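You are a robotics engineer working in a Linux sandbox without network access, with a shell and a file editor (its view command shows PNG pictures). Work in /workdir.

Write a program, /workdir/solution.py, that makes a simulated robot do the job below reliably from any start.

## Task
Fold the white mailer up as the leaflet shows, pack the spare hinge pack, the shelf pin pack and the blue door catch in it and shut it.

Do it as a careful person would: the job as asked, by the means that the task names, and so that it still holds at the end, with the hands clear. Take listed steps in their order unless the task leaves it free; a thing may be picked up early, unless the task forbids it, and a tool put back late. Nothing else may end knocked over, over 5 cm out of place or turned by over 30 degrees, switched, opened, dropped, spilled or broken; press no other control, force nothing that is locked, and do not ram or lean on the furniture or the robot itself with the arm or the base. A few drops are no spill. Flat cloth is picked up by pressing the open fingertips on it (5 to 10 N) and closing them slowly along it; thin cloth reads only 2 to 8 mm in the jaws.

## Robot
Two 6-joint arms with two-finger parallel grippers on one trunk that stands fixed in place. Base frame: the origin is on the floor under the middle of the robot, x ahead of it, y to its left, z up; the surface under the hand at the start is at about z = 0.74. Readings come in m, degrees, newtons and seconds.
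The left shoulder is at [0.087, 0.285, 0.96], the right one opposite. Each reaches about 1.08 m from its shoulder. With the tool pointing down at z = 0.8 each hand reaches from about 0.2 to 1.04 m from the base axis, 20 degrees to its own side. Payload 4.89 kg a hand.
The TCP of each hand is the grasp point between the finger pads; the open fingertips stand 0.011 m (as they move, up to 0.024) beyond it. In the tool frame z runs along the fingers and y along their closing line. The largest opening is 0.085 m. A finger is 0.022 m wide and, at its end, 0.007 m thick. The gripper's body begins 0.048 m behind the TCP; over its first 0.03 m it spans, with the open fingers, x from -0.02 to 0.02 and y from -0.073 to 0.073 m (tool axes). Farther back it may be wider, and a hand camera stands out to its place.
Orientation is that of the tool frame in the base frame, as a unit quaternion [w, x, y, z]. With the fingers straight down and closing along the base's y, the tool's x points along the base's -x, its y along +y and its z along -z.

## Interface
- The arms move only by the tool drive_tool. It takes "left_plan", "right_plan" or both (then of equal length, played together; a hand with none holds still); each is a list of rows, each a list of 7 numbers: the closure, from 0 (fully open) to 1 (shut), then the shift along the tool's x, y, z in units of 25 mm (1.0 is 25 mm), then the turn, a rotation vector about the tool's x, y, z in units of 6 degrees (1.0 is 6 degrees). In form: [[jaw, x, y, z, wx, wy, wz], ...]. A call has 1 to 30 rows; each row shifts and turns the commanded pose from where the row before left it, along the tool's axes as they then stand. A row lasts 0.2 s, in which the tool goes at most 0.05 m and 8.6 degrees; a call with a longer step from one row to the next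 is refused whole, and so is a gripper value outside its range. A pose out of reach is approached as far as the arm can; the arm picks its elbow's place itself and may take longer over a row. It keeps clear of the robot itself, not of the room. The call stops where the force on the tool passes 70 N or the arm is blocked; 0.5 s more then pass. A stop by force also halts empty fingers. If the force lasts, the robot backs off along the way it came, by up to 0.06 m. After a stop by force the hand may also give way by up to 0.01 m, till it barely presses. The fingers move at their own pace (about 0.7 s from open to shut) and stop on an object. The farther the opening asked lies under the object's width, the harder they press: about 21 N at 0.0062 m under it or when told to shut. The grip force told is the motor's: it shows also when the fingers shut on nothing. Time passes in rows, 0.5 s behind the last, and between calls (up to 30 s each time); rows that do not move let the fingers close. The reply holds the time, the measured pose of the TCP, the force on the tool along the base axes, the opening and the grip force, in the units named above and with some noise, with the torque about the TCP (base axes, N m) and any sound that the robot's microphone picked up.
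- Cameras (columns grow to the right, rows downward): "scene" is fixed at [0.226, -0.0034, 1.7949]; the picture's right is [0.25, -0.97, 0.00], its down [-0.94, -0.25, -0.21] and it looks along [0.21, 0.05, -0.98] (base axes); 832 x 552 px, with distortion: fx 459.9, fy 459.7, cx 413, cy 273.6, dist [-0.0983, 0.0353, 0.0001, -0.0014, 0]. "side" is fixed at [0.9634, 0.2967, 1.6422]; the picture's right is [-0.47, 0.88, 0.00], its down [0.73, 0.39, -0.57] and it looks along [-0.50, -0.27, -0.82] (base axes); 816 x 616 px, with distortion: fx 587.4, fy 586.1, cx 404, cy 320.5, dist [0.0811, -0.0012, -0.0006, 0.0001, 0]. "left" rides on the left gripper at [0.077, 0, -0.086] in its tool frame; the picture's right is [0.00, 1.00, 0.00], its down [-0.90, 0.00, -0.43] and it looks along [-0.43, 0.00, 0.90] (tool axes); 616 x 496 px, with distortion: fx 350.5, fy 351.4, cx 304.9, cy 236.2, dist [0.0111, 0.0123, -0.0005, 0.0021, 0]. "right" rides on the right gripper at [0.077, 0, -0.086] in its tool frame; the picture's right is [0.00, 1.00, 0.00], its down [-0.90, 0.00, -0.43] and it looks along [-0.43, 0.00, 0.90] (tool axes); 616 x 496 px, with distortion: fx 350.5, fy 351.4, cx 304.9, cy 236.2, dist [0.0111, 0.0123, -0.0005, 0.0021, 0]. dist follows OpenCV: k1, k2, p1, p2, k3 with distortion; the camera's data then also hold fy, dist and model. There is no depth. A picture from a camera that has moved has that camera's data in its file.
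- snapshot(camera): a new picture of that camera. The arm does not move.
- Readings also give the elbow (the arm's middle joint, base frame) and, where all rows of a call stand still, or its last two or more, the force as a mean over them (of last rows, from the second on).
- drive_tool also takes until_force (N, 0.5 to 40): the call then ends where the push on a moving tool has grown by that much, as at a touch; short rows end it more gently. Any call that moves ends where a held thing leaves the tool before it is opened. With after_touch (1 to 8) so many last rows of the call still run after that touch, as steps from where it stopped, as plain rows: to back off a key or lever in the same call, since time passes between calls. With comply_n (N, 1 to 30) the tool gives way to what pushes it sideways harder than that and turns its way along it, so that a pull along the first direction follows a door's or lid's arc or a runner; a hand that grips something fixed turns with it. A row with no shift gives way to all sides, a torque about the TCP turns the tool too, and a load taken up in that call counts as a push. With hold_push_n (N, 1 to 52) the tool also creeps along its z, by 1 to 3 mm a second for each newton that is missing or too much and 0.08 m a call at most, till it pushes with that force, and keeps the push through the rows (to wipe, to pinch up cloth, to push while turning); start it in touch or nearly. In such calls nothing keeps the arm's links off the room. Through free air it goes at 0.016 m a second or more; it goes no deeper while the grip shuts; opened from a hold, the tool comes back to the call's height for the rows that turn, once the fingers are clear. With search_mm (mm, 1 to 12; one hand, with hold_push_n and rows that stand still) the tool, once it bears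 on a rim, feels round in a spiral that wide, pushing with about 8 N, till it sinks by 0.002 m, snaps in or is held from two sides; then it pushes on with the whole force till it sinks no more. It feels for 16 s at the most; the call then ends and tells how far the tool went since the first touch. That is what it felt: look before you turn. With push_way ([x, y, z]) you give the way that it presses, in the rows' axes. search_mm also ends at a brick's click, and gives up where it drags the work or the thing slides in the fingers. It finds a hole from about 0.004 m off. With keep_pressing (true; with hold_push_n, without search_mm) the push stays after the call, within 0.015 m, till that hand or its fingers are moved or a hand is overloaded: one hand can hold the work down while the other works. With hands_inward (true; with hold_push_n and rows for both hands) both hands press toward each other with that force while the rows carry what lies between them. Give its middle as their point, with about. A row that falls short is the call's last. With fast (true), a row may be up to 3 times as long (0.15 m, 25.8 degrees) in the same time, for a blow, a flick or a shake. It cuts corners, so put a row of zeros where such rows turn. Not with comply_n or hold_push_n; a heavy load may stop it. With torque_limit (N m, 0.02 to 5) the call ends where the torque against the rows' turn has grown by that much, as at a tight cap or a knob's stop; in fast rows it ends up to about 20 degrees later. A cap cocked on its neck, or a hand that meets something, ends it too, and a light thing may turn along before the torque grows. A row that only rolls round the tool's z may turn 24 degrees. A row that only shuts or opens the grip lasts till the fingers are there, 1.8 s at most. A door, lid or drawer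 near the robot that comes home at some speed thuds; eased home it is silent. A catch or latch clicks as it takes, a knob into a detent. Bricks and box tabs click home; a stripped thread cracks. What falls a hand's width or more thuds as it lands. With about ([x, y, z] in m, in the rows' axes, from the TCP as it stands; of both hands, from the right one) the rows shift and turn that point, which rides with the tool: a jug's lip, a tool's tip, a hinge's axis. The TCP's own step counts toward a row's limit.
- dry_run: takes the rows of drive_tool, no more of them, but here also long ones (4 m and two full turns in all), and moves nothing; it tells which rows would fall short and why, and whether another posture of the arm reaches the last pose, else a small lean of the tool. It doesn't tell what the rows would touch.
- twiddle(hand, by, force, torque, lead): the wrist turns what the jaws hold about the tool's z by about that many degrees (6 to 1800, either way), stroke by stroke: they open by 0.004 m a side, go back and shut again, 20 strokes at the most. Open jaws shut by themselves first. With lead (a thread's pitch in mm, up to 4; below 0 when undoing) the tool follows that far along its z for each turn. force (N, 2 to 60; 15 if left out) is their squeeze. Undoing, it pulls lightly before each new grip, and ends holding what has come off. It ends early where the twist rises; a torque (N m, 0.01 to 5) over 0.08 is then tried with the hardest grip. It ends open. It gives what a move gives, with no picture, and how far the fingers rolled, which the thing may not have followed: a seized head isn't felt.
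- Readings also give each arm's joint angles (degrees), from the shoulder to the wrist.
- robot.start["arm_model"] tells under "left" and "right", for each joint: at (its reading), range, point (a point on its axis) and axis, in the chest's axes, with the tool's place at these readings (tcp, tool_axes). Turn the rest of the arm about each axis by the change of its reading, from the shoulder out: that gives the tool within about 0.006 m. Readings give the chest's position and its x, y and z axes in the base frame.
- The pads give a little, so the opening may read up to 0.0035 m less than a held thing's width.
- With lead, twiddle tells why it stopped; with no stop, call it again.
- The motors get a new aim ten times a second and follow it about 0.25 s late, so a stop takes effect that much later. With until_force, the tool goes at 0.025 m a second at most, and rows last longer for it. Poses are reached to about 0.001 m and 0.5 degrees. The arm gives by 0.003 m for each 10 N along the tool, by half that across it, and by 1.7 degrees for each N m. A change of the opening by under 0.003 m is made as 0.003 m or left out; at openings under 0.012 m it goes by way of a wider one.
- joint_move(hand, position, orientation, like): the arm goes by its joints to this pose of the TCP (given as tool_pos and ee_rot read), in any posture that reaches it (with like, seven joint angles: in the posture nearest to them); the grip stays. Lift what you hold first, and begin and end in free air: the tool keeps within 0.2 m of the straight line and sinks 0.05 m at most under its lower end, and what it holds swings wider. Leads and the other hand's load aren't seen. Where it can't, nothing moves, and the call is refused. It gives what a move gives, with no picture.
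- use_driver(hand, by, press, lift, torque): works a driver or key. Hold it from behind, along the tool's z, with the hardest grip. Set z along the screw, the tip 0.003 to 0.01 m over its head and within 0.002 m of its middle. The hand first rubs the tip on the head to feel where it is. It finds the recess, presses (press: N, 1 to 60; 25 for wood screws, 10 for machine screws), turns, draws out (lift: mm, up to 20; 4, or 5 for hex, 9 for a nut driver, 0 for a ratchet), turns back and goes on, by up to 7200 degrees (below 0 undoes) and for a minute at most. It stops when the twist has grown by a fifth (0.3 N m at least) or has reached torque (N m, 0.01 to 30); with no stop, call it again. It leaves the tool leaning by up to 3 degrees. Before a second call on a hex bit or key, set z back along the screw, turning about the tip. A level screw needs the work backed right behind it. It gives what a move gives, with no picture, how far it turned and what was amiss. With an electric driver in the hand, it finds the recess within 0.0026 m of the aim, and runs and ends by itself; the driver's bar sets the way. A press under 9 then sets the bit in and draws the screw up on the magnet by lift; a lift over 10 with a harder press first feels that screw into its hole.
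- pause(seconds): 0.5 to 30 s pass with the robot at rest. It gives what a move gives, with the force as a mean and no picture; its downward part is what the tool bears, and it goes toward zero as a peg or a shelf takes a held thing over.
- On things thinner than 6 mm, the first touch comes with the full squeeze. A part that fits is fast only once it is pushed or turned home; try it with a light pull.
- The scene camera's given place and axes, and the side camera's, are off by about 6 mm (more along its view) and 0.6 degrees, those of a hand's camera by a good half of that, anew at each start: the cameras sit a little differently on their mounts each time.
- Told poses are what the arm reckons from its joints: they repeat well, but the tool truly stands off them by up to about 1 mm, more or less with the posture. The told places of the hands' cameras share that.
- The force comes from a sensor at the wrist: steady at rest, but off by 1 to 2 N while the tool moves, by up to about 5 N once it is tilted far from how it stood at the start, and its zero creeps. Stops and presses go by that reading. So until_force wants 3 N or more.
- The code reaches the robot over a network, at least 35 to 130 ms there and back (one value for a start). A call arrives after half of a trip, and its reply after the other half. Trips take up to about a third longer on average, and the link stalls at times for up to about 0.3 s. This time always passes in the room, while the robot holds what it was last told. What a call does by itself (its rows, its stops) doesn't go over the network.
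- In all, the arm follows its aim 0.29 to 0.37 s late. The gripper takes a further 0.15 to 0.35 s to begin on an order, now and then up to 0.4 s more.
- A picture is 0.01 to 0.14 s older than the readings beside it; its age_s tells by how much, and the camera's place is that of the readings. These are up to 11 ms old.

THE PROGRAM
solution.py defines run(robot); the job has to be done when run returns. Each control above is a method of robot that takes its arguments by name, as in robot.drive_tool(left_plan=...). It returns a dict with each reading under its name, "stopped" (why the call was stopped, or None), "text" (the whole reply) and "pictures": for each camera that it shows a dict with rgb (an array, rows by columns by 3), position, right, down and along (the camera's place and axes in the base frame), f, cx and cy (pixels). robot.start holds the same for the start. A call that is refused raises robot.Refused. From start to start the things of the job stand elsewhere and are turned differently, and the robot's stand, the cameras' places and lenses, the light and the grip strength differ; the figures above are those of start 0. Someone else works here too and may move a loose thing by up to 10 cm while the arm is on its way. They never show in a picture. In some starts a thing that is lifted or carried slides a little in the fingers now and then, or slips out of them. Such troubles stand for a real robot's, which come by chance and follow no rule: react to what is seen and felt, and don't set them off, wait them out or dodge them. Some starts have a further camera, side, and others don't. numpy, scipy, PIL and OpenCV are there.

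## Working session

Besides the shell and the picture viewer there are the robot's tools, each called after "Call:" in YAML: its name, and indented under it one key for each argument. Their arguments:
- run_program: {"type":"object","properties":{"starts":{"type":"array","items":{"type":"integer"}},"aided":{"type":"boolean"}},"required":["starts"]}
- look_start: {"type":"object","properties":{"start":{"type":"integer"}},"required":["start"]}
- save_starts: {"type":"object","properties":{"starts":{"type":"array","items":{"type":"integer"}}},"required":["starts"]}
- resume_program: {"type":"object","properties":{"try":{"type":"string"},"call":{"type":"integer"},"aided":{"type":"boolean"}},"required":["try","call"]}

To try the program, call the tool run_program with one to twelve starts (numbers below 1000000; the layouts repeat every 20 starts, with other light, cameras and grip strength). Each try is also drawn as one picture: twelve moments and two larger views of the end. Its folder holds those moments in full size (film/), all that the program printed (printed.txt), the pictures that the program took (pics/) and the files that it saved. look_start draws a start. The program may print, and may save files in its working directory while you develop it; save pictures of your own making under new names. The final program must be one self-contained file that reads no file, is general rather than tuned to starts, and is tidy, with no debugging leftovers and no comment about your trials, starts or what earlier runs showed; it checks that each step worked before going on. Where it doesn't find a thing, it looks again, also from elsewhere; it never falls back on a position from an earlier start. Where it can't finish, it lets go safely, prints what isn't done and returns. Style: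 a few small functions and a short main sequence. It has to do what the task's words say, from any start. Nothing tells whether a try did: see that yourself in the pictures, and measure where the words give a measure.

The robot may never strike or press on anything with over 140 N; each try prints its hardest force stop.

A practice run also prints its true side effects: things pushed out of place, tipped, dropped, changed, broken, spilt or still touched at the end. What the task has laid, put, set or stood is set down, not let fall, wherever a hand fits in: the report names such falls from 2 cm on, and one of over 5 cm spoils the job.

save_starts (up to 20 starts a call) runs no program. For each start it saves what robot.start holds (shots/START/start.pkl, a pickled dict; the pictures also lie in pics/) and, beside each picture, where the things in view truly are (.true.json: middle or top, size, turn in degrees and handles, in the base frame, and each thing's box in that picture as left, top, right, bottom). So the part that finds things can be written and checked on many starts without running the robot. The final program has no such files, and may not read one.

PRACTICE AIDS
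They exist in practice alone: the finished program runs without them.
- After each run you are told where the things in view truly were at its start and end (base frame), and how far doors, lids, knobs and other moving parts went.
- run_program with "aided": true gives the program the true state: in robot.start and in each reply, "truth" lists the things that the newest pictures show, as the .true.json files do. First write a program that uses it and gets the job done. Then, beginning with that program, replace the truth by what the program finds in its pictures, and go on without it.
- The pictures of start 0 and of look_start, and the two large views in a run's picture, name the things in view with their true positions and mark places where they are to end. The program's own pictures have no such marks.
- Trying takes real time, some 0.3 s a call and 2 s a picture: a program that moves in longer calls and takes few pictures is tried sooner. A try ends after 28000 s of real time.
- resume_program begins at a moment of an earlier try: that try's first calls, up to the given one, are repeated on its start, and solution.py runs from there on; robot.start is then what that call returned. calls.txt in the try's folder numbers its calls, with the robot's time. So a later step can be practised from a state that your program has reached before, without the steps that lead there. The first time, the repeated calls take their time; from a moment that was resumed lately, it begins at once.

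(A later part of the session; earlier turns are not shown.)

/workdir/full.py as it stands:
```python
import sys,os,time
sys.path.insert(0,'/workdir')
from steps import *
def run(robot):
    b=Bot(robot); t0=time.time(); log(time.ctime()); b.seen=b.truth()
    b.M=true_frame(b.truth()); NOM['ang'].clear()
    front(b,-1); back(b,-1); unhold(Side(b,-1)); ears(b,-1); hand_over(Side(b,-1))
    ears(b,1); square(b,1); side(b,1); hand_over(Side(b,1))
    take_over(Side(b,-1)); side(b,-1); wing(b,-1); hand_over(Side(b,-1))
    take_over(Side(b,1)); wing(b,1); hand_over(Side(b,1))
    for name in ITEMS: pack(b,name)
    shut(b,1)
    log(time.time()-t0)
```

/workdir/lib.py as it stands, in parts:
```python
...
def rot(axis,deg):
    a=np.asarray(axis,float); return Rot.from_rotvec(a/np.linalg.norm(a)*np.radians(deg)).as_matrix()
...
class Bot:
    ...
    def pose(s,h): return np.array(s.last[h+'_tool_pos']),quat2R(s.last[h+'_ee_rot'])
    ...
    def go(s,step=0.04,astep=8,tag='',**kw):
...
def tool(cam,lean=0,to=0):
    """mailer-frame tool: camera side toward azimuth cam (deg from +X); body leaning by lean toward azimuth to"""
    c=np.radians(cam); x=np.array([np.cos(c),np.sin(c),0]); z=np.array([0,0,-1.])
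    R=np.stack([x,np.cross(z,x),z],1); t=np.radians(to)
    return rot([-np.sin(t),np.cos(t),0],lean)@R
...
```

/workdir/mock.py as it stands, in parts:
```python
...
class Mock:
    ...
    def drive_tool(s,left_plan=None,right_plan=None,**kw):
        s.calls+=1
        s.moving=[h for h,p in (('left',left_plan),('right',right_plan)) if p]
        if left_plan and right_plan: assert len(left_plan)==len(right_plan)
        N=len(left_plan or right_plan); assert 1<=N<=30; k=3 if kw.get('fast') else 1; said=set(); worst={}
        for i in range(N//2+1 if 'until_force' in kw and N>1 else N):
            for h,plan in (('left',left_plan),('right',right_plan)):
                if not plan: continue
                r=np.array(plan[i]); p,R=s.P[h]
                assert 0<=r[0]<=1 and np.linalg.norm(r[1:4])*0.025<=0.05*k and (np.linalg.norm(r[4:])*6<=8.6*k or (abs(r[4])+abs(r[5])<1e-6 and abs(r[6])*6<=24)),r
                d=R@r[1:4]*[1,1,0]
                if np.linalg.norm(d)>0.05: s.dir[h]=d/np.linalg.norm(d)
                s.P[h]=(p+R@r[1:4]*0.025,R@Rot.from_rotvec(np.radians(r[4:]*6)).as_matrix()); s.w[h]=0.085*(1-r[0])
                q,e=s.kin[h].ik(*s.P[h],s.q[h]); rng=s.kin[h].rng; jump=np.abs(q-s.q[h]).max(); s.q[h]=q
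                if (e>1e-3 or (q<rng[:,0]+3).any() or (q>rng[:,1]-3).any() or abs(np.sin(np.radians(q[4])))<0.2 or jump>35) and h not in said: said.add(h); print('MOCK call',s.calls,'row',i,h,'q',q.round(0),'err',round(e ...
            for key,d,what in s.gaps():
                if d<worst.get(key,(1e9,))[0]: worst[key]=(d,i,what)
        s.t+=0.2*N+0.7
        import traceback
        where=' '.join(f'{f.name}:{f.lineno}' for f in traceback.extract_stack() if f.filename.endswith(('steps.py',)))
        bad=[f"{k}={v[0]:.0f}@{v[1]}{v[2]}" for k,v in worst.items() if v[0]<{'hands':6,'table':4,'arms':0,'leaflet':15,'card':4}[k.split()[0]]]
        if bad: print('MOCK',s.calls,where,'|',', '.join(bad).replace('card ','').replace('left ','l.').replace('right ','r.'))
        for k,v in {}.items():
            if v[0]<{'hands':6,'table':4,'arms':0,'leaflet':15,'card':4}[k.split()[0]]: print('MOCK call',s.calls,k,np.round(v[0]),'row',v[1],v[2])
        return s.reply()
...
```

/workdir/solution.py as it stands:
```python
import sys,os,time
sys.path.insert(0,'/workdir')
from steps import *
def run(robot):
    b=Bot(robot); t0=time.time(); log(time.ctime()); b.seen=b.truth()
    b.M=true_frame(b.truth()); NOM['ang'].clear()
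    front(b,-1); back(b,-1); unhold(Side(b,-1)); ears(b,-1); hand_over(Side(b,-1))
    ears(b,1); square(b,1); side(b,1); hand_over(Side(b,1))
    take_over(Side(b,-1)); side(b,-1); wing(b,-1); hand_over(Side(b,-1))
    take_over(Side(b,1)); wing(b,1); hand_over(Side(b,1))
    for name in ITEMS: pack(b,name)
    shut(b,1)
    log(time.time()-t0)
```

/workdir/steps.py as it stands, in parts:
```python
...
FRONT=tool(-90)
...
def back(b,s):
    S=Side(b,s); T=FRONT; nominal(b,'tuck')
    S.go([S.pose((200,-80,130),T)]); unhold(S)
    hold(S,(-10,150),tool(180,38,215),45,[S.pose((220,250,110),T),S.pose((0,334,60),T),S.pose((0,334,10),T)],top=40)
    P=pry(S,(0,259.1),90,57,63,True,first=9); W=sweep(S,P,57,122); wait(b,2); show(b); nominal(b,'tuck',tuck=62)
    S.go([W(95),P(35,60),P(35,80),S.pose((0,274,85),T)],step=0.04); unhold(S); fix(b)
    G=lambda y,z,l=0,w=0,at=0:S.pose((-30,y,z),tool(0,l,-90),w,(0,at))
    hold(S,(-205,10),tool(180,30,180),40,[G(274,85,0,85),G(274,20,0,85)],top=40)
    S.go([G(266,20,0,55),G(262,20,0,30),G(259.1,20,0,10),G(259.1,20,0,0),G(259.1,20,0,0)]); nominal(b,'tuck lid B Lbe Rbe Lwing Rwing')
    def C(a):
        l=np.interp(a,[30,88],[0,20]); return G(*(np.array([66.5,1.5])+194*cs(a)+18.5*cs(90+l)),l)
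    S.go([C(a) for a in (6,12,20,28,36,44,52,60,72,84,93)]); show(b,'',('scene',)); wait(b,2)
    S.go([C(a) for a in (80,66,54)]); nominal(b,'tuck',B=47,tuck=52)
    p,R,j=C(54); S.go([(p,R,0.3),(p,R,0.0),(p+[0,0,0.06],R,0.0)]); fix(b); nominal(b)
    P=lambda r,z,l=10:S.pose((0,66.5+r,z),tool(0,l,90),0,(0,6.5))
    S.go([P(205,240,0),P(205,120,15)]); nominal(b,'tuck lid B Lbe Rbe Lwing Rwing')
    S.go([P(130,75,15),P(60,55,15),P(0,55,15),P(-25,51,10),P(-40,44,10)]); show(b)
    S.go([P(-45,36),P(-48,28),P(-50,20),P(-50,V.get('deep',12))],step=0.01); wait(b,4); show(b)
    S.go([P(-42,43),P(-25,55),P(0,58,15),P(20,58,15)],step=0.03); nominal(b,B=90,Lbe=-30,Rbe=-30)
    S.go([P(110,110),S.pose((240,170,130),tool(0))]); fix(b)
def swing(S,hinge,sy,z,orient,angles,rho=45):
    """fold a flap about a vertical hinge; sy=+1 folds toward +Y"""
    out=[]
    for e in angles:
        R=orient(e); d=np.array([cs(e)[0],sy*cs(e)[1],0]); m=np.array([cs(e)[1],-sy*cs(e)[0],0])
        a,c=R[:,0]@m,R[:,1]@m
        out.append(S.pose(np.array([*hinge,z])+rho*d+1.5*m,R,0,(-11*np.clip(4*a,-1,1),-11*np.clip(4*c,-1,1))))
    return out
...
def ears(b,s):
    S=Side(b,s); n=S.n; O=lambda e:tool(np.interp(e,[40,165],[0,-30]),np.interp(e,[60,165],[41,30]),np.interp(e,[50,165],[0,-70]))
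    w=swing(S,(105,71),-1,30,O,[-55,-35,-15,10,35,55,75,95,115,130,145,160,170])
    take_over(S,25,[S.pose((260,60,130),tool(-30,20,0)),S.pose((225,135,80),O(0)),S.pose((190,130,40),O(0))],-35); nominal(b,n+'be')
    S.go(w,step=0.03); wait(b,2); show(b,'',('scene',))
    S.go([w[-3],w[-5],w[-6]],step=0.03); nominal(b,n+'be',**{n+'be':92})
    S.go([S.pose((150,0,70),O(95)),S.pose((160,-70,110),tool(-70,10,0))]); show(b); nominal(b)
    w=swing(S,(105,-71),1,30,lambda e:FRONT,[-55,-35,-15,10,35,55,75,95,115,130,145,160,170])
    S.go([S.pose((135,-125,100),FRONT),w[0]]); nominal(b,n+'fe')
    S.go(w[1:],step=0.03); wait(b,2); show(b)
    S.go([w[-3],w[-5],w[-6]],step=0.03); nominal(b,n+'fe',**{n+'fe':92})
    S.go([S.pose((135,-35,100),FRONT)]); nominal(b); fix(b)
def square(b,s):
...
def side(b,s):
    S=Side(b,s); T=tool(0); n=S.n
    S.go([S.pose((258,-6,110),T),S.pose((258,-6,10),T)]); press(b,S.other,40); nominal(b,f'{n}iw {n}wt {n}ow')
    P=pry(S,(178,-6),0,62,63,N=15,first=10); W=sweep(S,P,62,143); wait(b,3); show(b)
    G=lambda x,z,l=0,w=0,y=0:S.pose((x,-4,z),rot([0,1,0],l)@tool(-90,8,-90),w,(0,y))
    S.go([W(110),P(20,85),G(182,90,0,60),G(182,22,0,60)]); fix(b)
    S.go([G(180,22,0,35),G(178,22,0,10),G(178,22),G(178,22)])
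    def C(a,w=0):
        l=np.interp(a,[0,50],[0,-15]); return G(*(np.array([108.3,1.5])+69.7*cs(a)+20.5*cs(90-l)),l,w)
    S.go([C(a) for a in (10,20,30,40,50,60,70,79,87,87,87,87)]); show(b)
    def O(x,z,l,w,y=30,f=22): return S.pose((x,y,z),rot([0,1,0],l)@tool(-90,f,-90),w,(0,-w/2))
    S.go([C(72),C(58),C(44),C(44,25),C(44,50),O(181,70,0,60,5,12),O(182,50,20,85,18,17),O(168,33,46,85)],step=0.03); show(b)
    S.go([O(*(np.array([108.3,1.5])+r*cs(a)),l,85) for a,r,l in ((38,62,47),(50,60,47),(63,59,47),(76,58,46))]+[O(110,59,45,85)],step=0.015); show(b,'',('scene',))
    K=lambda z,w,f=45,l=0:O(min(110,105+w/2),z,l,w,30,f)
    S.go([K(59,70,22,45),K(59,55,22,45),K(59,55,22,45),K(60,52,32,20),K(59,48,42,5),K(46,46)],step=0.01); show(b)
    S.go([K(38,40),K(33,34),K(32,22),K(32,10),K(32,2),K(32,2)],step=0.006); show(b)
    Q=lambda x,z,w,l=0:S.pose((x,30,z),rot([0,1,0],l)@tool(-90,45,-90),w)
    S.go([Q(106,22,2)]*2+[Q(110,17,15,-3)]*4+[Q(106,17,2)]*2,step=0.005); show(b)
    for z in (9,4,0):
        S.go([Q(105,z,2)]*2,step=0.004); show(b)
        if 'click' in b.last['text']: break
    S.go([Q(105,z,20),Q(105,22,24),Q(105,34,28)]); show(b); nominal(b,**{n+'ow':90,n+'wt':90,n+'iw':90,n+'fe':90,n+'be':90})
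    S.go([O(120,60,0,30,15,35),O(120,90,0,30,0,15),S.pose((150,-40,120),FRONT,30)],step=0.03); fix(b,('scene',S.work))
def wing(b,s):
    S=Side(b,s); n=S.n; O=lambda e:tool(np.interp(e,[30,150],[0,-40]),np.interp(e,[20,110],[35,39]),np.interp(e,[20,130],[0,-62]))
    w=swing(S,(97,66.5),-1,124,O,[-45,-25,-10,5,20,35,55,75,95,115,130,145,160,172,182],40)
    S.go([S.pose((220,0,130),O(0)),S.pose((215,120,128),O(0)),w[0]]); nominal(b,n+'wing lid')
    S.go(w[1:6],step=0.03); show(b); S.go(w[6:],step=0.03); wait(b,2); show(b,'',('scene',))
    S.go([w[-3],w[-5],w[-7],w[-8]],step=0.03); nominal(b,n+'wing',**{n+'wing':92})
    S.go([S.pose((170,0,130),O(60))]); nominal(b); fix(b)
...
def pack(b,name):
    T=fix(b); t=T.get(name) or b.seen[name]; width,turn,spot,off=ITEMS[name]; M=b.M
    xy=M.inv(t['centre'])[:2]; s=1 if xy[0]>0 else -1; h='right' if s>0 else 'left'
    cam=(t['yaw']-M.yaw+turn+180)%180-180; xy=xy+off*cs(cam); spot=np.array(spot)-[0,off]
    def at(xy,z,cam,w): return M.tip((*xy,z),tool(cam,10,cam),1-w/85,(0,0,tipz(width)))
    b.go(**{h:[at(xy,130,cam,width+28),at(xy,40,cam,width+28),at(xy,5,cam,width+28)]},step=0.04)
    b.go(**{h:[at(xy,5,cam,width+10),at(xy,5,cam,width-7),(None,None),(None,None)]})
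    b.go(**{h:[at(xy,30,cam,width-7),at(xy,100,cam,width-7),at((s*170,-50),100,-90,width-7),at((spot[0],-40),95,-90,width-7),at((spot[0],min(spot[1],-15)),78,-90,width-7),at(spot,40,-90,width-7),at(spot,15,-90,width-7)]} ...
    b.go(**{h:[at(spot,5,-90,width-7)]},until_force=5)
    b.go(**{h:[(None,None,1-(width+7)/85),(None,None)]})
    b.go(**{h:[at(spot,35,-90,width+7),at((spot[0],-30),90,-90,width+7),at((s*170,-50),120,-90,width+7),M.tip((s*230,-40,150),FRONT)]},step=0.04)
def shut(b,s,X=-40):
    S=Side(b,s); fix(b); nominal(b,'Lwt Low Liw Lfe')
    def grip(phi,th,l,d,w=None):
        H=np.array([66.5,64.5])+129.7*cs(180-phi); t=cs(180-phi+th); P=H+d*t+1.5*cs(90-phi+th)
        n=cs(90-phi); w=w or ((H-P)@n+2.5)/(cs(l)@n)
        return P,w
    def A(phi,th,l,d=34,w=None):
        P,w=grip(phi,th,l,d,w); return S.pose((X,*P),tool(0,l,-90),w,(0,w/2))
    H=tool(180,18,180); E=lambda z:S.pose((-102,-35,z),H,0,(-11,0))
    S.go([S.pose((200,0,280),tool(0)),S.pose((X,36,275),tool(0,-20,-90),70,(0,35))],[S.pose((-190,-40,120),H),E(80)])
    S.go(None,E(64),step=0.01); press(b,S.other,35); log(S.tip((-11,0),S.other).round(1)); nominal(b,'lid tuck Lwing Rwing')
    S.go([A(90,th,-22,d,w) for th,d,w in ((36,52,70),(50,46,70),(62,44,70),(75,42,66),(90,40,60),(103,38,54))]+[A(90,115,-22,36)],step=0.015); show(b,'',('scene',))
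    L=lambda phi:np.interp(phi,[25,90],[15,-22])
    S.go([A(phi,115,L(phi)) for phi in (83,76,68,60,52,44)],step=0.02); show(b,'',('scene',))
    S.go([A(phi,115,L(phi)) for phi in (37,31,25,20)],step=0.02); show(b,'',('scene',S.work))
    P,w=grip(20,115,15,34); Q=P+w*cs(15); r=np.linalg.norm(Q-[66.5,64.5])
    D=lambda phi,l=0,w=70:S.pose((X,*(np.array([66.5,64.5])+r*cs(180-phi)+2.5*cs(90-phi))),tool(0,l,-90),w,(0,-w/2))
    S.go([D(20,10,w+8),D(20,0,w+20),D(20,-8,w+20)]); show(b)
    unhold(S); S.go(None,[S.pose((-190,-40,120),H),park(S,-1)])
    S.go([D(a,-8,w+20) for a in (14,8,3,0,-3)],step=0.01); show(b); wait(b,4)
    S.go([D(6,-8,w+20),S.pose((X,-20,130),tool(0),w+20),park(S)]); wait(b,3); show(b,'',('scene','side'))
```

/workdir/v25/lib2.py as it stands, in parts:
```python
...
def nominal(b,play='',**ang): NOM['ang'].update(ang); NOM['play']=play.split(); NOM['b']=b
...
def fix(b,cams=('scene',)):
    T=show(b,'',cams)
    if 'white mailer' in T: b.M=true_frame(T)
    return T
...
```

```bash
cd /workdir && cat geo.py dev.py lq lg && PROG=/workdir/full.py timeout 500 python3 mock.py 13 | head -60
```

```text
import numpy as np
from scipy.spatial import cKDTree
from lib import rot
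def box(lo,hi,d=4):
    g=[np.linspace(a,b,max(2,int(abs(b-a)/d)+2)) for a,b in zip(lo,hi)]
    I=np.stack(np.meshgrid(*[np.arange(len(a)) for a in g],indexing='ij'),-1).reshape(-1,3)
    I=I[((I==0)|(I==np.array([len(a)-1 for a in g]))).any(1)]
    return np.stack([g[k][I[:,k]] for k in range(3)],1)
def bar(a,b,hx,hw,d=5):
    a=np.array(a,float);b=np.array(b,float);L=np.linalg.norm(b-a);u=(b-a)/L;v=np.array([-u[1],u[0]])
    P=box((-hx,-hw*.7,-hw),(hx,L+hw*.7,hw),d); q=a+P[:,1:2]*u+P[:,2:]*v
    return np.c_[P[:,0],q]
def cyl(r,z0,z1,d=8):
    t,z=np.meshgrid(np.linspace(0,2*np.pi,int(6.3*r/d)),np.linspace(z0,z1,int(abs(z1-z0)/d)+2))
    return np.c_[r*np.cos(t.ravel()),r*np.sin(t.ravel()),z.ravel()]
_c={}
def gripper(w):
    """points in tool mm; returns dict part->points"""
    w=round(w)
    if w in _c: return _c[w]
    h=w/2; a=np.arcsin((h-5)/57.15); tz=24.2-57.15*(1-np.cos(a)); f=w/85
    pad=np.vstack([box((-11,h,tz-37.5),(11,h+6.5,tz),2.5),box((-10,h+6.5,tz-37.5),(10,h+13,tz-6.5),3)])
    el=(h+25,tz-48); top=(55+10*np.sin(f*np.pi/2),-66-24*f)
    link=np.vstack([bar((h+7,tz-44),el,14,6),bar(el,top,14,6),bar((h+8,tz-46),(13,-84),19,6),bar(top,(30,-90),8,5)])
    m=lambda P:np.vstack([P,P*[1,-1,1]])
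    cam=box((-12,-15,-19),(12,15,19),6)@rot([0,1,0],-25.5).T+[83,0,-104]
    out={'pad':m(pad),'link':m(link),'palm':np.vstack([box((-19,-20,-72),(19,20,-63),6),box((-21,-40,-98),(21,40,-72),6),cyl(38,-98,-150),cyl(44,-150,-290)]),'cam':np.vstack([cam,box((35,-7,-128),(70,7,-110),6),box((-58,-19,-133),(-35,19,-80),6)])}
    _c[w]=out; return out
def hand_points(p,R,w):
    g=gripper(w*1000); return {k:P@R.T/1000+p for k,P in g.items()}
EAR=[(0,2.5),(63,2.5),(63,45),(38,60.5),(0,60.5)]
WING=[(0,2),(10,4),(20,10),(40,33),(54,57),(54,107),(0,124)]
def fill(poly,d=3):
    import cv2
    poly=np.array(poly,float); lo=poly.min(0);hi=poly.max(0)
    G=np.stack(np.meshgrid(np.arange(lo[0],hi[0],d),np.arange(lo[1],hi[1],d)),-1).reshape(-1,2)
    G=G[[cv2.pointPolygonTest(poly.astype(np.float32),(float(x),float(y)),False)>=0 for x,y in G]]
    E=np.vstack([np.linspace(a,b,int(np.linalg.norm(b-a)/2)+2) for a,b in zip(poly,np.roll(poly,1,0))])
    P=np.vstack([G,E]); return np.c_[P,np.zeros(len(P))]
rect=lambda x0,x1,y0,y1:[(x0,y0),(x1,y0),(x1,y1),(x0,y1)]
PARTS={'base':(None,None,None,rect(-108.3,108.3,-66.5,66.5)),'F':('base',(0,-66.5),(-1,0),rect(-105,105,-129.4,-66.5)),'B':('base',(0,66.5),(1,0),rect(-105,105,66.5,129.4)),
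 'lid':('B',(0,129.4),(1,0),rect(-97,97,129.4,259.1)),'tuck':('lid',(0,259.1),(1,0),rect(-93,93,259.1,316))}
for n,s in (('L',-1),('R',1)):
    PARTS[n+'fe']=('F',(105*s,0),(0,-s),[(s*(105+a),-66.5-b) for a,b in EAR]); PARTS[n+'be']=('B',(105*s,0),(0,-s),[(s*(105+a),66.5+b) for a,b in EAR])
    PARTS[n+'wing']=('lid',(97*s,0),(0,-s),[(s*(97+a),129.4+b) for a,b in WING])
    PARTS[n+'ow']=('base',(108.3*s,0),(0,-s),rect(108.3*s,171.3*s,-66,66)); PARTS[n+'wt']=(n+'ow',(171.3*s,0),(0,-s),rect(171.3*s,178*s,-64,64)); PARTS[n+'iw']=(n+'wt',(178*s,0),(0,-s),rect(178*s,240*s,-62,62))
FILL={k:fill(v[3]) for k,v in PARTS.items()}
def panels(ang):
    X={}
    for k,(par,pv,ax,_) in PARTS.items():
        if par is None: X[k]=(np.eye(3),np.array([0,0,1.5])); continue
        R,t=X[par]; Q=rot([*ax,0],ang.get(k,0)); pv=np.array([*pv,0.]); X[k]=(R@Q,t+R@(pv-Q@pv))
    return X
def mailer_points(ang): return {k:FILL[k]@R.T+t for k,(R,t) in panels(ang).items()}
def clear(M,tip,ang,thr=6):
    """tip=(p,R,jaw) base frame; prints near pairs"""
    H={k:(P-M.o)@M.R*1000 for k,P in hand_points(tip[0],tip[1],0.085*(1-tip[2])).items()}; out=[]
    for k,P in mailer_points(ang).items():
        T=cKDTree(P)
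        for n,Q in H.items():
            d=T.query(Q,distance_upper_bound=20)[0].min()-1.5
            if d<thr: out.append(f'{n}-{k}:{d:.0f}')
    for n,Q in H.items():
        if Q[:,2].min()<thr: out.append(f'{n}-table:{Q[:,2].min():.0f}')
    return ' '.join(out)
def draw(M,tips,ang,name='/workdir/pics/a.png',S=1.1):
    import cv2
    out=[]
    sets=[(P,(200,200,200) if k=='base' else (90+40*(i%4),150,255-30*(i%5))) for i,(k,P) in enumerate(mailer_points(ang).items())]
    for t,c in zip(tips,((60,60,255),(60,200,60),(255,100,0),(0,200,200))): sets+=[((P-M.o)@M.R*1000,c) for P in hand_points(t[0],t[1],0.085*(1-t[2])).values()]
    for a,b,oy in ((0,2,400),(1,2,400),(0,1,280)):
        im=np.zeros((440,540,3),np.uint8)
        for P,c in sets:
            u=(270+P[:,a]*S).astype(int);v=(oy-P[:,b]*S).astype(int);ok=(u>=0)&(u<540)&(v>=0)&(v<440); im[v[ok],u[ok]]=c
        out.append(im)
    cv2.imwrite(name,np.hstack(out))
import numpy as np, cv2, json, glob, pickle
def project(cam,P):
    P=np.asarray(P,float)-np.asarray(cam['position'])
    x=P@np.asarray(cam['right']); y=P@np.asarray(cam['down']); z=P@np.asarray(cam['along'])
    x=x/z;y=y/z
    k1,k2,p1,p2,k3=cam['dist']
    r2=x*x+y*y; g=1+k1*r2+k2*r2*r2+k3*r2**3
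    xd=x*g+2*p1*x*y+p2*(r2+2*x*x); yd=y*g+p1*(r2+2*y*y)+2*p2*x*y
    return np.stack([cam['f']*xd+cam['cx'],cam['fy']*yd+cam['cy']],-1)
def truth(s):
    T={}
    for f in glob.glob(f'/workdir/shots/{s}/pics/*.true.json'):
        for t in json.load(open(f))['things']: T[t['name']]=t
    return T
def start(s): return pickle.load(open(f'/workdir/shots/{s}/start.pkl','rb'))
#!/bin/bash
# compact log: drops ear/unchanged angles. usage: lq RUN [from] [to]
python3 - "$@" <<'P'
import sys,re
L=open(f'/workdir/runs/{sys.argv[1]}/log.txt').read().split('\n'); a=int(sys.argv[2]) if len(sys.argv)>2 else 1; z=int(sys.argv[3]) if len(sys.argv)>3 else 9999
last={}
for i,l in enumerate(L,1):
    if '##' in l:
        A=dict(re.findall(r'(\w+)=(-?[\d.]+)',l)); head=l[:l.index(next(iter(A))+'=')] if A else l
        ch=' '.join(f'{k}={v}' for k,v in A.items() if abs(float(v)-last.get(k,0))>0.8)
        last.update({k:float(v) for k,v in A.items() if abs(float(v)-last.get(k,0))>0.8})
        l=re.sub(r'\s+',' ',head.replace('##','#').replace('hold','').replace('.0 ',' ').replace('. ',' ').replace('.]',']'))+ch
    else: l=re.sub(r' a=[\d.]+','',l).replace('.0 ',' ').replace(']  ','] ')
    if a<=i<=z: print(l[:150])
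P
#!/bin/bash
# usage: lg RUN_START [from] [to]
sed -n "${2:-1},${3:-9999}p" /workdir/runs/$1/log.txt | sed -e 's/ a=[0-9.]*//' -e 's/   ##  hold/#/' -e 's/\.0 / /g' -e 's/\]  /] /' -e 's/\. / /g' -e 's/\.\]/]/g' | cut -c1-170
MOCK 48 ears:58 | l.link-F=4@13
MOCK 54 ears:63 | l.palm-tuck=-0@7, l.arm-tuck=-9@7, l.link-F=2@11, l.pad-F=3@11
MOCK 56 ears:64 | l.arm-tuck=-9@1, l.palm-tuck=-0@1
MOCK 64 ears:58 | r.link-F=4@13
MOCK 70 ears:63 | r.palm-tuck=-0@7, r.arm-tuck=-9@7, r.link-F=2@11, r.pad-F=3@11
MOCK 72 ears:64 | r.arm-tuck=-9@1, r.palm-tuck=-0@1
MOCK 89 side:82 | r.arm-tuck=-1@5, r.cam-tuck=-1@7
MOCK 90 side:84 | r.cam-tuck=-1@0, r.arm-tuck=-1@1
MOCK 91 side:85 | r.pad-Rbe=2@4
MOCK 93 side:87 | r.pad-Rbe=2@0
MOCK 94 side:88 | r.pad-Rbe=-1@7, r.link-Rfe=-0@7, r.pad-Rfe=1@7
MOCK 95 side:90 | r.pad-Rfe=-1@2, r.link-Rfe=-1@9, r.pad-Rbe=-1@4, r.link-Rbe=1@9, r.palm-Rfe=2@5
MOCK 96 side:92 | r.pad-Rfe=-1@0, r.link-Rfe=-1@0, r.palm-Rfe=-1@2, r.pad-Rbe=-1@2, r.link-Rbe=-1@1
MOCK 97 side:92 | r.palm-F=3@1, r.pad-Rfe=-0@0, r.link-Rfe=-1@0, r.palm-Rfe=-0@1, r.pad-Rbe=-1@0, r.link-Rbe=-1@1
MOCK 98 side:92 | r.link-F=2@0, r.palm-F=1@0, r.pad-Rfe=-0@0, r.link-Rfe=-1@0, r.palm-Rfe=-0@0, r.pad-Rbe=-1@0, r.link-Rbe=-1@0
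MOCK 99 side:94 | r.link-F=2@0, r.palm-F=1@0, r.palm-Rfe=-0@0
MOCK 100 side:95 | r.cam-tuck=-0@4
MOCK 118 side:82 | l.arm-tuck=-1@5, l.cam-tuck=-1@7
MOCK 119 side:84 | l.cam-tuck=-1@0, l.arm-tuck=-1@1
MOCK 120 side:85 | l.pad-Lbe=2@4
MOCK 122 side:87 | l.pad-Lbe=2@1, hands=4@11link
MOCK 123 side:88 | hands=3@1link, l.pad-Lbe=-1@7, l.link-Lfe=-0@7, l.pad-Lfe=1@7
MOCK 124 side:90 | l.pad-Lfe=-1@4, l.link-Lfe=-1@9, l.pad-Lbe=-1@4, l.link-Lbe=1@9, l.palm-Lfe=2@5
MOCK 125 side:92 | l.pad-Lfe=-1@0, l.link-Lfe=-1@0, l.palm-Lfe=-1@2, l.pad-Lbe=-1@2, l.link-Lbe=-1@1
MOCK 126 side:92 | l.palm-F=3@1, l.pad-Lfe=-0@0, l.link-Lfe=-1@0, l.palm-Lfe=-0@1, l.pad-Lbe=-1@0, l.link-Lbe=-1@1
MOCK 127 side:92 | l.link-F=2@0, l.palm-F=1@0, l.pad-Lfe=-0@0, l.link-Lfe=-1@0, l.palm-Lfe=-0@0, l.pad-Lbe=-1@0, l.link-Lbe=-1@0
MOCK 128 side:94 | l.link-F=2@0, l.palm-F=1@0, l.palm-Lfe=-0@0
MOCK 129 side:95 | l.cam-tuck=-0@4
MOCK 132 wing:99 | l.link-Lwing=2@17
MOCK 134 wing:100 | l.cam-tuck=-1@12
MOCK 137 wing:101 | l.cam-tuck=2@0
MOCK 145 wing:99 | r.link-Rwing=2@17
MOCK 147 wing:100 | r.cam-tuck=-1@12
MOCK 150 wing:101 | r.cam-tuck=2@0
MOCK 158 pack:111 | l.cam-tuck=3@16
MOCK 165 pack:111 | r.cam-tuck=3@11
MOCK 172 pack:111 | r.link-F=4@16
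MOCK 173 pack:112 | r.link-F=2@0
MOCK 174 pack:113 | r.link-F=2@0, r.link-Rwt=4@0, r.link-Riw=4@0
MOCK 184 shut:129 | hands=1@2cam
MOCK 187 shut:132 | hands=1@0cam
MOCK 188 shut:133 | hands=1@0cam
start 13 ok; calls 195 time 352
```

View /workdir/start0/pics/000_scene.png

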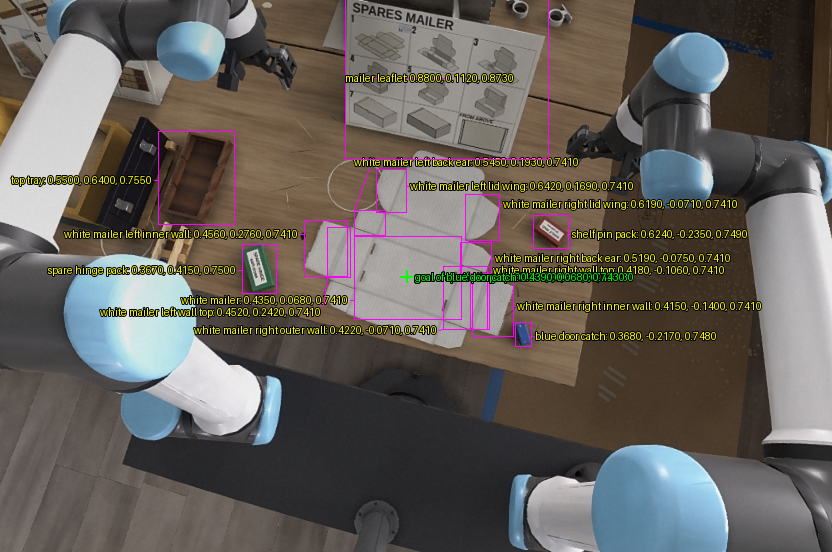

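```bash
cd /workdir && python3 - <<'P'
s=open('steps.py').read()
s=s.replace("w=swing(S,(105,-71),1,30,lambda e:FRONT,","w=swing(S,(105,-71),1,30,lambda e:tool(-90,np.interp(e,[20,110],[0,8]),-90),")
s=s.replace("S.go([S.pose((135,-35,100),FRONT)]); nominal(b); fix(b)","S.go([S.pose((135,-35,100),tool(-90,5,-90))]); nominal(b); fix(b)")
s=s.replace("rot([0,1,0],l)@tool(-90,8,-90),w,(0,y))","rot([0,1,0],l)@tool(-90,15,-90),w,(0,y))")
s=s.replace("O(181,70,0,60,5,12)","O(181,70,0,60,5,15)")
s=s.replace("O(120,90,0,30,0,15),S.pose((150,-40,120),FRONT,30)","O(120,90,0,30,-10,25),S.pose((150,-50,120),FRONT,30)")
s=s.replace("S.go([P(205,240,0),P(205,120,15)])","S.go([P(190,240,0),P(195,120,15)])")
s=s.replace("tool(cam,10,cam)","tool(cam,13,cam)")
s=s.replace("def shut(b,s,X=-40)","def shut(b,s,X=-25)")
s=s.replace("O=lambda e:tool(np.interp(e,[30,150],[0,-40]),np.interp(e,[20,110],[35,39]),np.interp(e,[20,130],[0,-62]))","O=lambda e:tool(np.interp(e,[30,150],[0,-40]),np.interp(e,[20,110],[35,45]),np.interp(e,[20,130],[0,-62]))")
open('steps.py','w').write(s)
P
for n in 13 19; do (PROG=/workdir/full.py timeout 500 python3 mock.py $n | grep -v "side:8[5-9]\|side:9[0-4]" | head -30 > /tmp/m$n.txt &) ; done; sleep 100; cat /tmp/m13.txt /tmp/m19.txt
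```

```text
MOCK 48 ears:58 | l.link-F=4@13
MOCK 54 ears:63 | l.pad-F=-1@11, l.link-F=2@11
MOCK 64 ears:58 | r.link-F=4@13
MOCK 70 ears:63 | r.pad-F=-1@11, r.link-F=2@11
MOCK 89 side:82 | r.cam-tuck=1@8
MOCK 90 side:84 | r.cam-tuck=3@0
MOCK 118 side:82 | l.cam-tuck=1@8
MOCK 119 side:84 | l.cam-tuck=3@0
MOCK 132 wing:99 | l.link-Lwing=2@17
MOCK 134 wing:100 | l.cam-tuck=-1@12
MOCK 145 wing:99 | r.link-Rwing=2@17
MOCK 147 wing:100 | r.cam-tuck=-1@12
MOCK 172 pack:111 | r.link-F=1@16
MOCK 173 pack:112 | r.link-F=-1@0
MOCK 174 pack:113 | r.link-F=-1@0, r.link-Rwt=4@0, r.link-Riw=4@0
start 13 ok; calls 195 time 352
MOCK call 37 row 4 left q [ 19.  73.   4.  66.  90. -87.] err 0.0 jump 18
MOCK call 38 row 0 left q [ 19.  91. -26.  50.  89. -88.] err 0.0 jump 6
MOCK 38 back:36 | table arm left=-74@7
MOCK call 39 row 0 left q [ 20. 125. -94.  21.  89. -87.] err 0.0 jump 1
MOCK 39 back:37 | table arm left=-100@3
MOCK call 41 row 0 left q [ 20. 126. -94.  22.  89. -87.] err 0.0 jump 2
MOCK 41 back:38 | table arm left=-88@0
MOCK call 42 row 0 left q [ 19. 111. -69.  29.  89. -87.] err 0.0 jump 6
MOCK call 45 row 0 left q [  -1.  110.  -76.   33.   88. -103.] err 0.0 jump 3
MOCK 45 ears:57 take_over:50 | table arm left=-75@14
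MOCK 46 ears:57 take_over:50 | table arm left=-75@0
MOCK 47 ears:57 take_over:50 | table arm left=-75@0
MOCK call 48 row 0 left q [  -8.  125.  -84.   21.   53. -121.] err 0.0 jump 2
MOCK 48 ears:58 | table arm left=-211@14, l.link-F=4@13
MOCK call 51 row 0 left q [   3.  151. -127.   48.   68.  -73.] err 0.0 jump 9
MOCK 51 ears:59 | table arm left=-211@0
MOCK call 52 row 0 left q [ -10.  141. -121.   21.   53. -103.] err 0.0 jump 7
MOCK 52 ears:60 | table arm left=-171@0
MOCK call 53 row 0 left q [  -1.  124. -123.   -1.   84.  -31.] err 0.0 jump 9
MOCK 53 ears:62 | table arm left=-154@4
MOCK call 54 row 0 left q [   5.  137. -130.    8.   90.  -12.] err 0.0 jump 1
MOCK 54 ears:63 | table arm left=-160@11, l.pad-F=-1@11, l.link-F=2@11
MOCK call 56 row 0 left q [  12.  138. -123.   23.   89.   -5.] err 0.0 jump 2
MOCK 56 ears:64 | table arm left=-157@0
MOCK call 57 row 0 left q [   7.  132. -120.   17.   89.  -10.] err 0.0 jump 6
MOCK 57 ears:65 | table arm left=-124@0
MOCK 59 hand_over:53 | table arm left=-92@0
MOCK call 60 row 0 left q [   2.  123. -117.    9.   89.  -14.] err 0.0 jump 3
MOCK 60 hand_over:53 | table arm left=-73@0
MOCK call 61 row 0 left q [  -4.  118. -115.    5.   89.  -25.] err 0.0 jump 4
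```

```bash
cd /workdir && python3 - <<'P'
s=open('steps.py').read()
s=s.replace("np.interp(e,[20,110],[0,8])","np.interp(e,[20,75,110,150],[0,8,8,0])")
s=s.replace("w=swing(S,(97,66.5),-1,124,O","w=swing(S,(97,66.5),-1,112,O")
s=s.replace("tool(cam,13,cam)","tool(cam,10,cam)")
open('steps.py','w').write(s)
P
cp full.py solution.py
for n in 14 8; do (PROG=/workdir/full.py timeout 500 python3 mock.py $n | grep -v "side:8[5-9]\|side:9[0-4]" | head -24 > /tmp/m$n.txt &) ; done; sleep 90; cat /tmp/m14.txt /tmp/m8.txt
```

```text
MOCK 48 ears:58 | l.link-F=4@13
MOCK 54 ears:63 | l.link-F=2@11, l.pad-F=3@11
MOCK 64 ears:58 | r.link-F=4@13
MOCK 70 ears:63 | r.link-F=2@11, r.pad-F=3@11
MOCK 89 side:82 | r.cam-tuck=1@8
MOCK 90 side:84 | r.cam-tuck=3@0
MOCK 118 side:82 | l.cam-tuck=1@8
MOCK 119 side:84 | l.cam-tuck=3@0
MOCK 132 wing:99 | l.link-Lwing=-0@17
MOCK 134 wing:100 | l.cam-tuck=3@12
MOCK 145 wing:99 | r.link-Rwing=-0@17
MOCK 147 wing:100 | r.cam-tuck=3@12
MOCK 158 pack:111 | l.link-lid=-1@9, l.palm-lid=4@9, l.link-tuck=-1@10, l.link-Lwing=-1@10, l.palm-Lwing=4@9, l.cam-tuck=3@18
MOCK 165 pack:111 | r.cam-tuck=3@12
MOCK 172 pack:111 | r.link-F=4@20
MOCK 173 pack:112 | r.link-F=2@0
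MOCK 174 pack:113 | r.link-F=2@0, r.link-Rwt=4@0, r.link-Riw=4@0
start 14 ok; calls 195 time 355Traceback (most recent call last):
  File "/workdir/mock.py", line 105, in <module>
    if os.path.exists('log.txt'): os.remove('log.txt')
                                  ~~~~~~~~~^^^^^^^^^^^
FileNotFoundError: [Errno 2] No such file or directory: 'log.txt'
```

```bash
cd /workdir && python3 - <<'P'
s=open('steps.py').read()
s=s.replace("at(xy,100,cam,width-7),at((s*170,-50),100,-90,width-7)","at(xy,100,cam,width-7),at((s*240,-40),100,-90,width-7),at((s*170,-50),100,-90,width-7)")
open('steps.py','w').write(s)
P
PROG=/workdir/full.py timeout 500 python3 mock.py 8 | grep -v "side:8[5-9]\|side:9[0-4]" | head -24
```

```text
MOCK 48 ears:58 | l.link-F=4@13
MOCK 54 ears:63 | l.link-F=2@11, l.pad-F=3@11
MOCK 64 ears:58 | r.link-F=4@13
MOCK 70 ears:63 | r.link-F=2@11, r.pad-F=3@11
MOCK 89 side:82 | r.cam-tuck=1@8
MOCK 90 side:84 | r.cam-tuck=3@0
MOCK 118 side:82 | l.cam-tuck=1@8
MOCK 119 side:84 | l.cam-tuck=3@0
MOCK 132 wing:99 | l.link-Lwing=-0@17
MOCK 134 wing:100 | l.cam-tuck=3@12
MOCK 145 wing:99 | r.link-Rwing=-0@17
MOCK 147 wing:100 | r.cam-tuck=3@12
MOCK 158 pack:111 | l.cam-tuck=3@14
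MOCK 165 pack:111 | r.cam-tuck=3@12
MOCK 172 pack:111 | r.link-F=4@16
MOCK 173 pack:112 | r.link-F=2@0
MOCK 174 pack:113 | r.link-F=2@0, r.link-Rwt=4@0, r.link-Riw=4@0
start 8 ok; calls 195 time 350
```

Call:
run_program:
  starts: [13,14,8]
  aided: true

```text
start 13: the program ran to its end; ended at 382 s after 191 calls; force stops 1, the hardest at 76 N; side effects: none; picture: runs/030_start13/film.png
truly, at the start (base frame, m): white mailer middle [0.463, -0.03, 0.741], turned -77.0 degrees; spare hinge pack middle [0.442, 0.337, 0.75], turned 79.0 degrees; white mailer inside top [0.467, -0.029, 0.743], turned -77.0 degrees; shelf pin pack middle [0.493, -0.359, 0.749], turned -178.0 degrees; blue door catch middle [0.691, -0.301, 0.748], turned 123.0 degrees; white mailer right inner wall middle [0.509, -0.234, 0.741], turned to 0.0 degrees (shut 90.0, open 0.0); white mailer left back ear middle [0.527, 0.123, 0.741], turned to 0.0 degrees (shut 90.0, open 0.0); white mailer right wall top middle [0.501, -0.2, 0.741], turned to 0.0 degrees (shut 90.0, open 0.0); white mailer left lid wing middle [0.627, 0.131, 0.741], turned to 0.0 degrees (shut 90.0, open 0.0); white mailer left inner wall middle [0.417, 0.174, 0.741], turned to 0.0 degrees (shut 90.0, open 0.0); white mailer left wall top middle [0.424, 0.141, 0.741], turned to 0.0 degrees (shut 90.0, open 0.0); white mailer left outer wall middle [0.432, 0.107, 0.741], turned to 0.0 degrees (shut 90.0, open 0.0); white mailer right back ear middle [0.587, -0.14, 0.741], turned to 0.0 degrees (shut 90.0, open 0.0); white mailer right outer wall middle [0.493, -0.166, 0.741], turned to 0.0 degrees (shut 90.0, open 0.0); white mailer right lid wing middle [0.68, -0.104, 0.741], turned to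 0.0 degrees (shut 90.0, open 0.0); white mailer back wall middle [0.558, -0.008, 0.741], turned to -0.0 degrees (shut 90.0, open 0.0)
truly, at the end (base frame, m): white mailer middle [0.39, -0.094, 0.741], turned -50.0 degrees; spare hinge pack middle [0.37, -0.066, 0.753], turned 40.0 degrees; white mailer inside top [0.393, -0.091, 0.743], turned -50.0 degrees; shelf pin pack middle [0.407, -0.333, 0.749], turned 163.0 degrees; blue door catch middle [0.36, -0.141, 0.751], turned 131.0 degrees; white mailer right wall top middle [0.458, -0.174, 0.804], turned to 92.2 degrees (shut 90.0, open 0.0); white mailer left wall top middle [0.322, -0.013, 0.805], turned to 89.0 degrees (shut 90.0, open 0.0); white mailer right outer wall middle [0.46, -0.176, 0.773], turned to 89.6 degrees (shut 90.0, open 0.0); white mailer left front ear middle [0.295, -0.037, 0.771], turned to 89.6 degrees (shut 90.0, open 0.0); white mailer left outer wall middle [0.32, -0.011, 0.773], turned to 89.6 degrees (shut 90.0, open 0.0); white mailer right inner wall middle [0.456, -0.171, 0.773], turned to 87.2 degrees (shut 90.0, open 0.0); white mailer left back ear middle [0.375, 0.071, 0.752], turned to 0.8 degrees (shut 90.0, open 0.0); white mailer right back ear middle [0.55, -0.135, 0.752], turned to 0.8 degrees (shut 90.0, open 0.0); white mailer left lid wing middle [0.438, 0.105, 0.816], turned to 0.1 degrees (shut 90.0, open 0.0); white mailer right lid wing middle [0.594, -0.079, 0.816], turned to 0.2 degrees (shut 90.0, open 0.0); white mailer front wall middle [0.34, -0.136, 0.773], turned to 90.6 degrees (shut 90.0, open 0.0)
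truly, parts that move: white mailer right inner wall turns from 90 (shut) to 0 (open) degrees: 0 at the start, 0 to 134 on the way, 87.2 at the end; white mailer left back ear turns from 90 (shut) to 0 (open) degrees: 0 at the start, 0 to 0.9 on the way, 0.8 at the end; white mailer right wall top turns from 90 (shut) to 0 (open) degrees: 0 at the start, -2.2 to 92.3 on the way, 92.2 at the end; white mailer left lid wing turns from 90 (shut) to 0 (open) degrees: 0 at the start, 0 to 0.2 on the way, 0.1 at the end; white mailer left inner wall turns from 90 (shut) to 0 (open) degrees: 0 at the start, -0.5 to 133.9 on the way, 90.4 at the end; white mailer left wall top turns from 90 (shut) to 0 (open) degrees: 0 at the start, -2.3 to 89.2 on the way, 89 at the end; white mailer left outer wall turns from 90 (shut) to 0 (open) degrees: 0 at the start, -0.1 to 90.6 on the way, 89.6 at the end; white mailer right back ear turns from 90 (shut) to 0 (open) degrees: 0 at the start, 0 to 1.1 on the way, 0.8 at the end

start 14: the program crashed; ended at 200 s after 128 calls; force stops 1, the hardest at 70 N; side effects: spares box right front ear is still touched; picture: runs/030_start14/film.png
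truly, at the start (base frame, m): white mailer middle [0.484, -0.082, 0.741], turned -55.0 degrees; spare hinge pack middle [0.742, 0.2, 0.75], turned -158.0 degrees; white mailer inside top [0.487, -0.079, 0.743], turned -55.0 degrees; shelf pin pack middle [0.48, -0.384, 0.749], turned 0.0 degrees; blue door catch middle [0.638, -0.451, 0.748], turned 40.0 degrees; white mailer left lid wing middle [0.575, 0.129, 0.741], turned to 0.0 degrees (shut 90.0, open 0.0); white mailer left back ear middle [0.486, 0.084, 0.741], turned to 0.0 degrees (shut 90.0, open 0.0); white mailer lid middle [0.643, 0.03, 0.741], turned to 0.0 degrees (shut 90.0, open 0.0); white mailer back wall middle [0.564, -0.025, 0.741], turned to 0.0 degrees (shut 90.0, open 0.0); white mailer left outer wall middle [0.403, 0.033, 0.742], turned to -0.0 degrees (shut 90.0, open 0.0); white mailer tuck flap middle [0.719, 0.083, 0.741], turned to -0.0 degrees (shut 90.0, open 0.0); white mailer left wall top middle [0.383, 0.062, 0.742], turned to 0.0 degrees (shut 90.0, open 0.0); white mailer left inner wall middle [0.364, 0.09, 0.742], turned to 0.0 degrees (shut 90.0, open 0.0); white mailer right inner wall middle [0.603, -0.253, 0.741], turned to 0.0 degrees (shut 90.0, open 0.0); white mailer right lid wing middle [0.713, -0.068, 0.741], turned to 0.0 degrees (shut 90.0, open 0.0); white mailer right wall top middle [0.584, -0.225, 0.741], turned to 0.0 degrees (shut 90.0, open 0.0)
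truly, at the end (base frame, m): white mailer middle [0.437, -0.225, 0.742], turned -4.0 degrees; spare hinge pack middle [0.747, 0.202, 0.75], turned -155.0 degrees; white mailer inside top [0.437, -0.221, 0.743], turned -4.0 degrees; shelf pin pack middle [0.474, -0.437, 0.749], turned -7.0 degrees; blue door catch middle [0.638, -0.452, 0.748], turned 39.0 degrees; white mailer right front ear middle [0.534, -0.332, 0.769], turned to -91.2 degrees (shut 90.0, open 0.0); white mailer front wall middle [0.432, -0.294, 0.773], turned to 85.0 degrees (shut 90.0, open 0.0); white mailer right outer wall middle [0.577, -0.236, 0.742], turned to 0.3 degrees (shut 90.0, open 0.0); white mailer left inner wall middle [0.228, -0.21, 0.74], turned to -0.1 degrees (shut 90.0, open 0.0); white mailer left wall top middle [0.263, -0.212, 0.74], turned to -0.2 degrees (shut 90.0, open 0.0); white mailer right wall top middle [0.611, -0.238, 0.742], turned to -0.8 degrees (shut 90.0, open 0.0); white mailer left outer wall middle [0.297, -0.215, 0.741], turned to -1.1 degrees (shut 90.0, open 0.0); white mailer right inner wall middle [0.646, -0.241, 0.742], turned to 0.7 degrees (shut 90.0, open 0.0); white mailer left back ear middle [0.31, -0.12, 0.749], turned to -0.0 degrees (shut 90.0, open 0.0); white mailer left front ear middle [0.302, -0.301, 0.77], turned to -34.8 degrees (shut 90.0, open 0.0); white mailer left lid wing middle [0.331, -0.032, 0.792], turned to 0.1 degrees (shut 90.0, open 0.0)
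truly, parts that move: white mailer left lid wing turns from 90 (shut) to 0 (open) degrees: 0 at the start, 0 to 0.2 on the way, 0.1 at the end; white mailer left back ear turns from 90 (shut) to 0 (open) degrees: 0 at the start, 0 to 0.1 on the way, -0 at the end; white mailer lid turns from 90 (shut) to 0 (open) degrees: 0 at the start, 0 to 38.2 on the way, 19.1 at the end; white mailer back wall turns from 90 (shut) to 0 (open) degrees: 0 at the start, 0 to 88 on the way, 12.3 at the end; white mailer left outer wall turns from 90 (shut) to 0 (open) degrees: -0 at the start, -1.1 to 0.1 on the way, -1.1 at the end; white mailer tuck flap turns from 90 (shut) to 0 (open) degrees: -0 at the start, -0 to 122.8 on the way, 50.2 at the end; white mailer left wall top turns from 90 (shut) to 0 (open) degrees: 0 at the start, -0.2 to 0 on the way, -0.2 at the end; white mailer left inner wall turns from 90 (shut) to 0 (open) degrees: 0 at the start, -0.1 to 0 on the way, -0.1 at the end
Traceback (most recent call last):
  File "solution.py", line 9, in run
    take_over(Side(b,-1)); side(b,-1); wing(b,-1); hand_over(Side(b,-1))
                           ~~~~^^^^^^
  File "/workdir/steps.py", line 88, in side
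    S.go([K(38,40),K(33,34),K(32,22),K(32,10),K(32,2),K(32,2)],step=0.006); show(b)
    ~~~~^^^^^^^^^^^^^^^^^^^^^^^^^^^^^^^^^^^^^^^^^^^^^^^^^^^^^^^^^^^^^^^^^^
  File "/workdir/lib2.py", line 15, in go
    return o.b.go(**{h:w for h,w in ((o.work,work),(o.other,other)) if w is not None},**kw)
           ~~~~~~^^^^^^^^^^^^^^^^^^^^^^^^^^^^^^^^^^^^^^^^^^^^^^^^^^^^^^^^^^^^^^^^^^^^^^^^^^
  File "/workdir/lib.py", line 48, in go
    s.last=s.r.drive_tool(**args,**kw); s.n+=1
           ~~~~~~~~~~~~~~^^^^^^^^^^^^^
Refused: row 1 steps farther than a row can; nothing moved

start 8: the program crashed; ended at 174 s after 98 calls; force stops 1, the hardest at 70 N; side effects: spares box on the floor; picture: runs/030_start8/film.png
truly, at the start (base frame, m): white mailer middle [0.555, 0.065, 0.741], turned -82.0 degrees; spare hinge pack middle [0.664, 0.339, 0.75], turned -170.0 degrees; white mailer inside top [0.559, 0.065, 0.743], turned -82.0 degrees; shelf pin pack middle [0.472, -0.231, 0.749], turned -13.0 degrees; blue door catch middle [0.579, -0.315, 0.748], turned -114.0 degrees; white mailer left back ear middle [0.631, 0.212, 0.741], turned to 0.0 degrees (shut 90.0, open 0.0); white mailer left lid wing middle [0.732, 0.212, 0.741], turned to 0.0 degrees (shut 90.0, open 0.0); white mailer left inner wall middle [0.525, 0.272, 0.741], turned to 0.0 degrees (shut 90.0, open 0.0); white mailer left wall top middle [0.53, 0.238, 0.741], turned to 0.0 degrees (shut 90.0, open 0.0); white mailer left outer wall middle [0.535, 0.203, 0.741], turned to 0.0 degrees (shut 90.0, open 0.0); white mailer right inner wall middle [0.586, -0.142, 0.741], turned to 0.0 degrees (shut 90.0, open 0.0); white mailer right wall top middle [0.581, -0.108, 0.741], turned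 to 0.0 degrees (shut 90.0, open 0.0); white mailer back wall middle [0.652, 0.079, 0.741], turned to -0.0 degrees (shut 90.0, open 0.0); white mailer right outer wall middle [0.576, -0.074, 0.741], turned to 0.0 degrees (shut 90.0, open 0.0); white mailer right back ear middle [0.671, -0.055, 0.741], turned to 0.0 degrees (shut 90.0, open 0.0); white mailer lid middle [0.748, 0.093, 0.741], turned to -0.0 degrees (shut 90.0, open 0.0)
truly, at the end (base frame, m): white mailer middle [0.32, -0.105, 0.024], turned -94.0 degrees; spare hinge pack middle [0.664, 0.339, 0.75], turned -170.0 degrees; white mailer inside top [0.325, -0.105, 0.024], turned -94.0 degrees; shelf pin pack middle [0.438, -0.312, 0.749], turned 13.0 degrees; blue door catch middle [0.579, -0.315, 0.748], turned -114.0 degrees
truly, parts that move: white mailer left back ear turns from 90 (shut) to 0 (open) degrees: 0 at the start, 0 to 0.1 on the way, -0 at the end; white mailer left lid wing turns from 90 (shut) to 0 (open) degrees: 0 at the start, 0 to 0.1 on the way, 0.1 at the end; white mailer left inner wall turns from 90 (shut) to 0 (open) degrees: 0 at the start, 0 to 0.1 on the way, 0.1 at the end; white mailer left wall top turns from 90 (shut) to 0 (open) degrees: 0 at the start, -0.2 to 0 on the way, -0.2 at the end; white mailer left outer wall turns from 90 (shut) to 0 (open) degrees: 0 at the start, -1.4 to 0.1 on the way, -0.6 at the end; white mailer right inner wall turns from 90 (shut) to 0 (open) degrees: 0 at the start, 0 to 0.9 on the way, 0.9 at the end; white mailer right wall top turns from 90 (shut) to 0 (open) degrees: 0 at the start, -0.6 to 0.9 on the way, 0.9 at the end; white mailer back wall turns from 90 (shut) to 0 (open) degrees: -0 at the start, -0 to 88.3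 on the way, 7.4 at the end
Traceback (most recent call last):
  File "solution.py", line 8, in run
    ears(b,1); square(b,1); side(b,1); hand_over(Side(b,1))
                            ~~~~^^^^^
  File "/workdir/steps.py", line 90, in side
    S.go([Q(106,22,2)]*2+[Q(110,17,15,-3)]*4+[Q(106,17,2)]*2,step=0.005); show(b)
    ~~~~^^^^^^^^^^^^^^^^^^^^^^^^^^^^^^^^^^^^^^^^^^^^^^^^^^^^^^^^^^^^^^^^
  File "/workdir/lib2.py", line 15, in go
    return o.b.go(**{h:w for h,w in ((o.work,work),(o.other,other)) if w is not None},**kw)
           ~~~~~~^^^^^^^^^^^^^^^^^^^^^^^^^^^^^^^^^^^^^^^^^^^^^^^^^^^^^^^^^^^^^^^^^^^^^^^^^^
  File "/workdir/lib.py", line 48, in go
    s.last=s.r.drive_tool(**args,**kw); s.n+=1
           ~~~~~~~~~~~~~~^^^^^^^^^^^^^
Refused: row 1 steps farther than a row can; nothing moved
```

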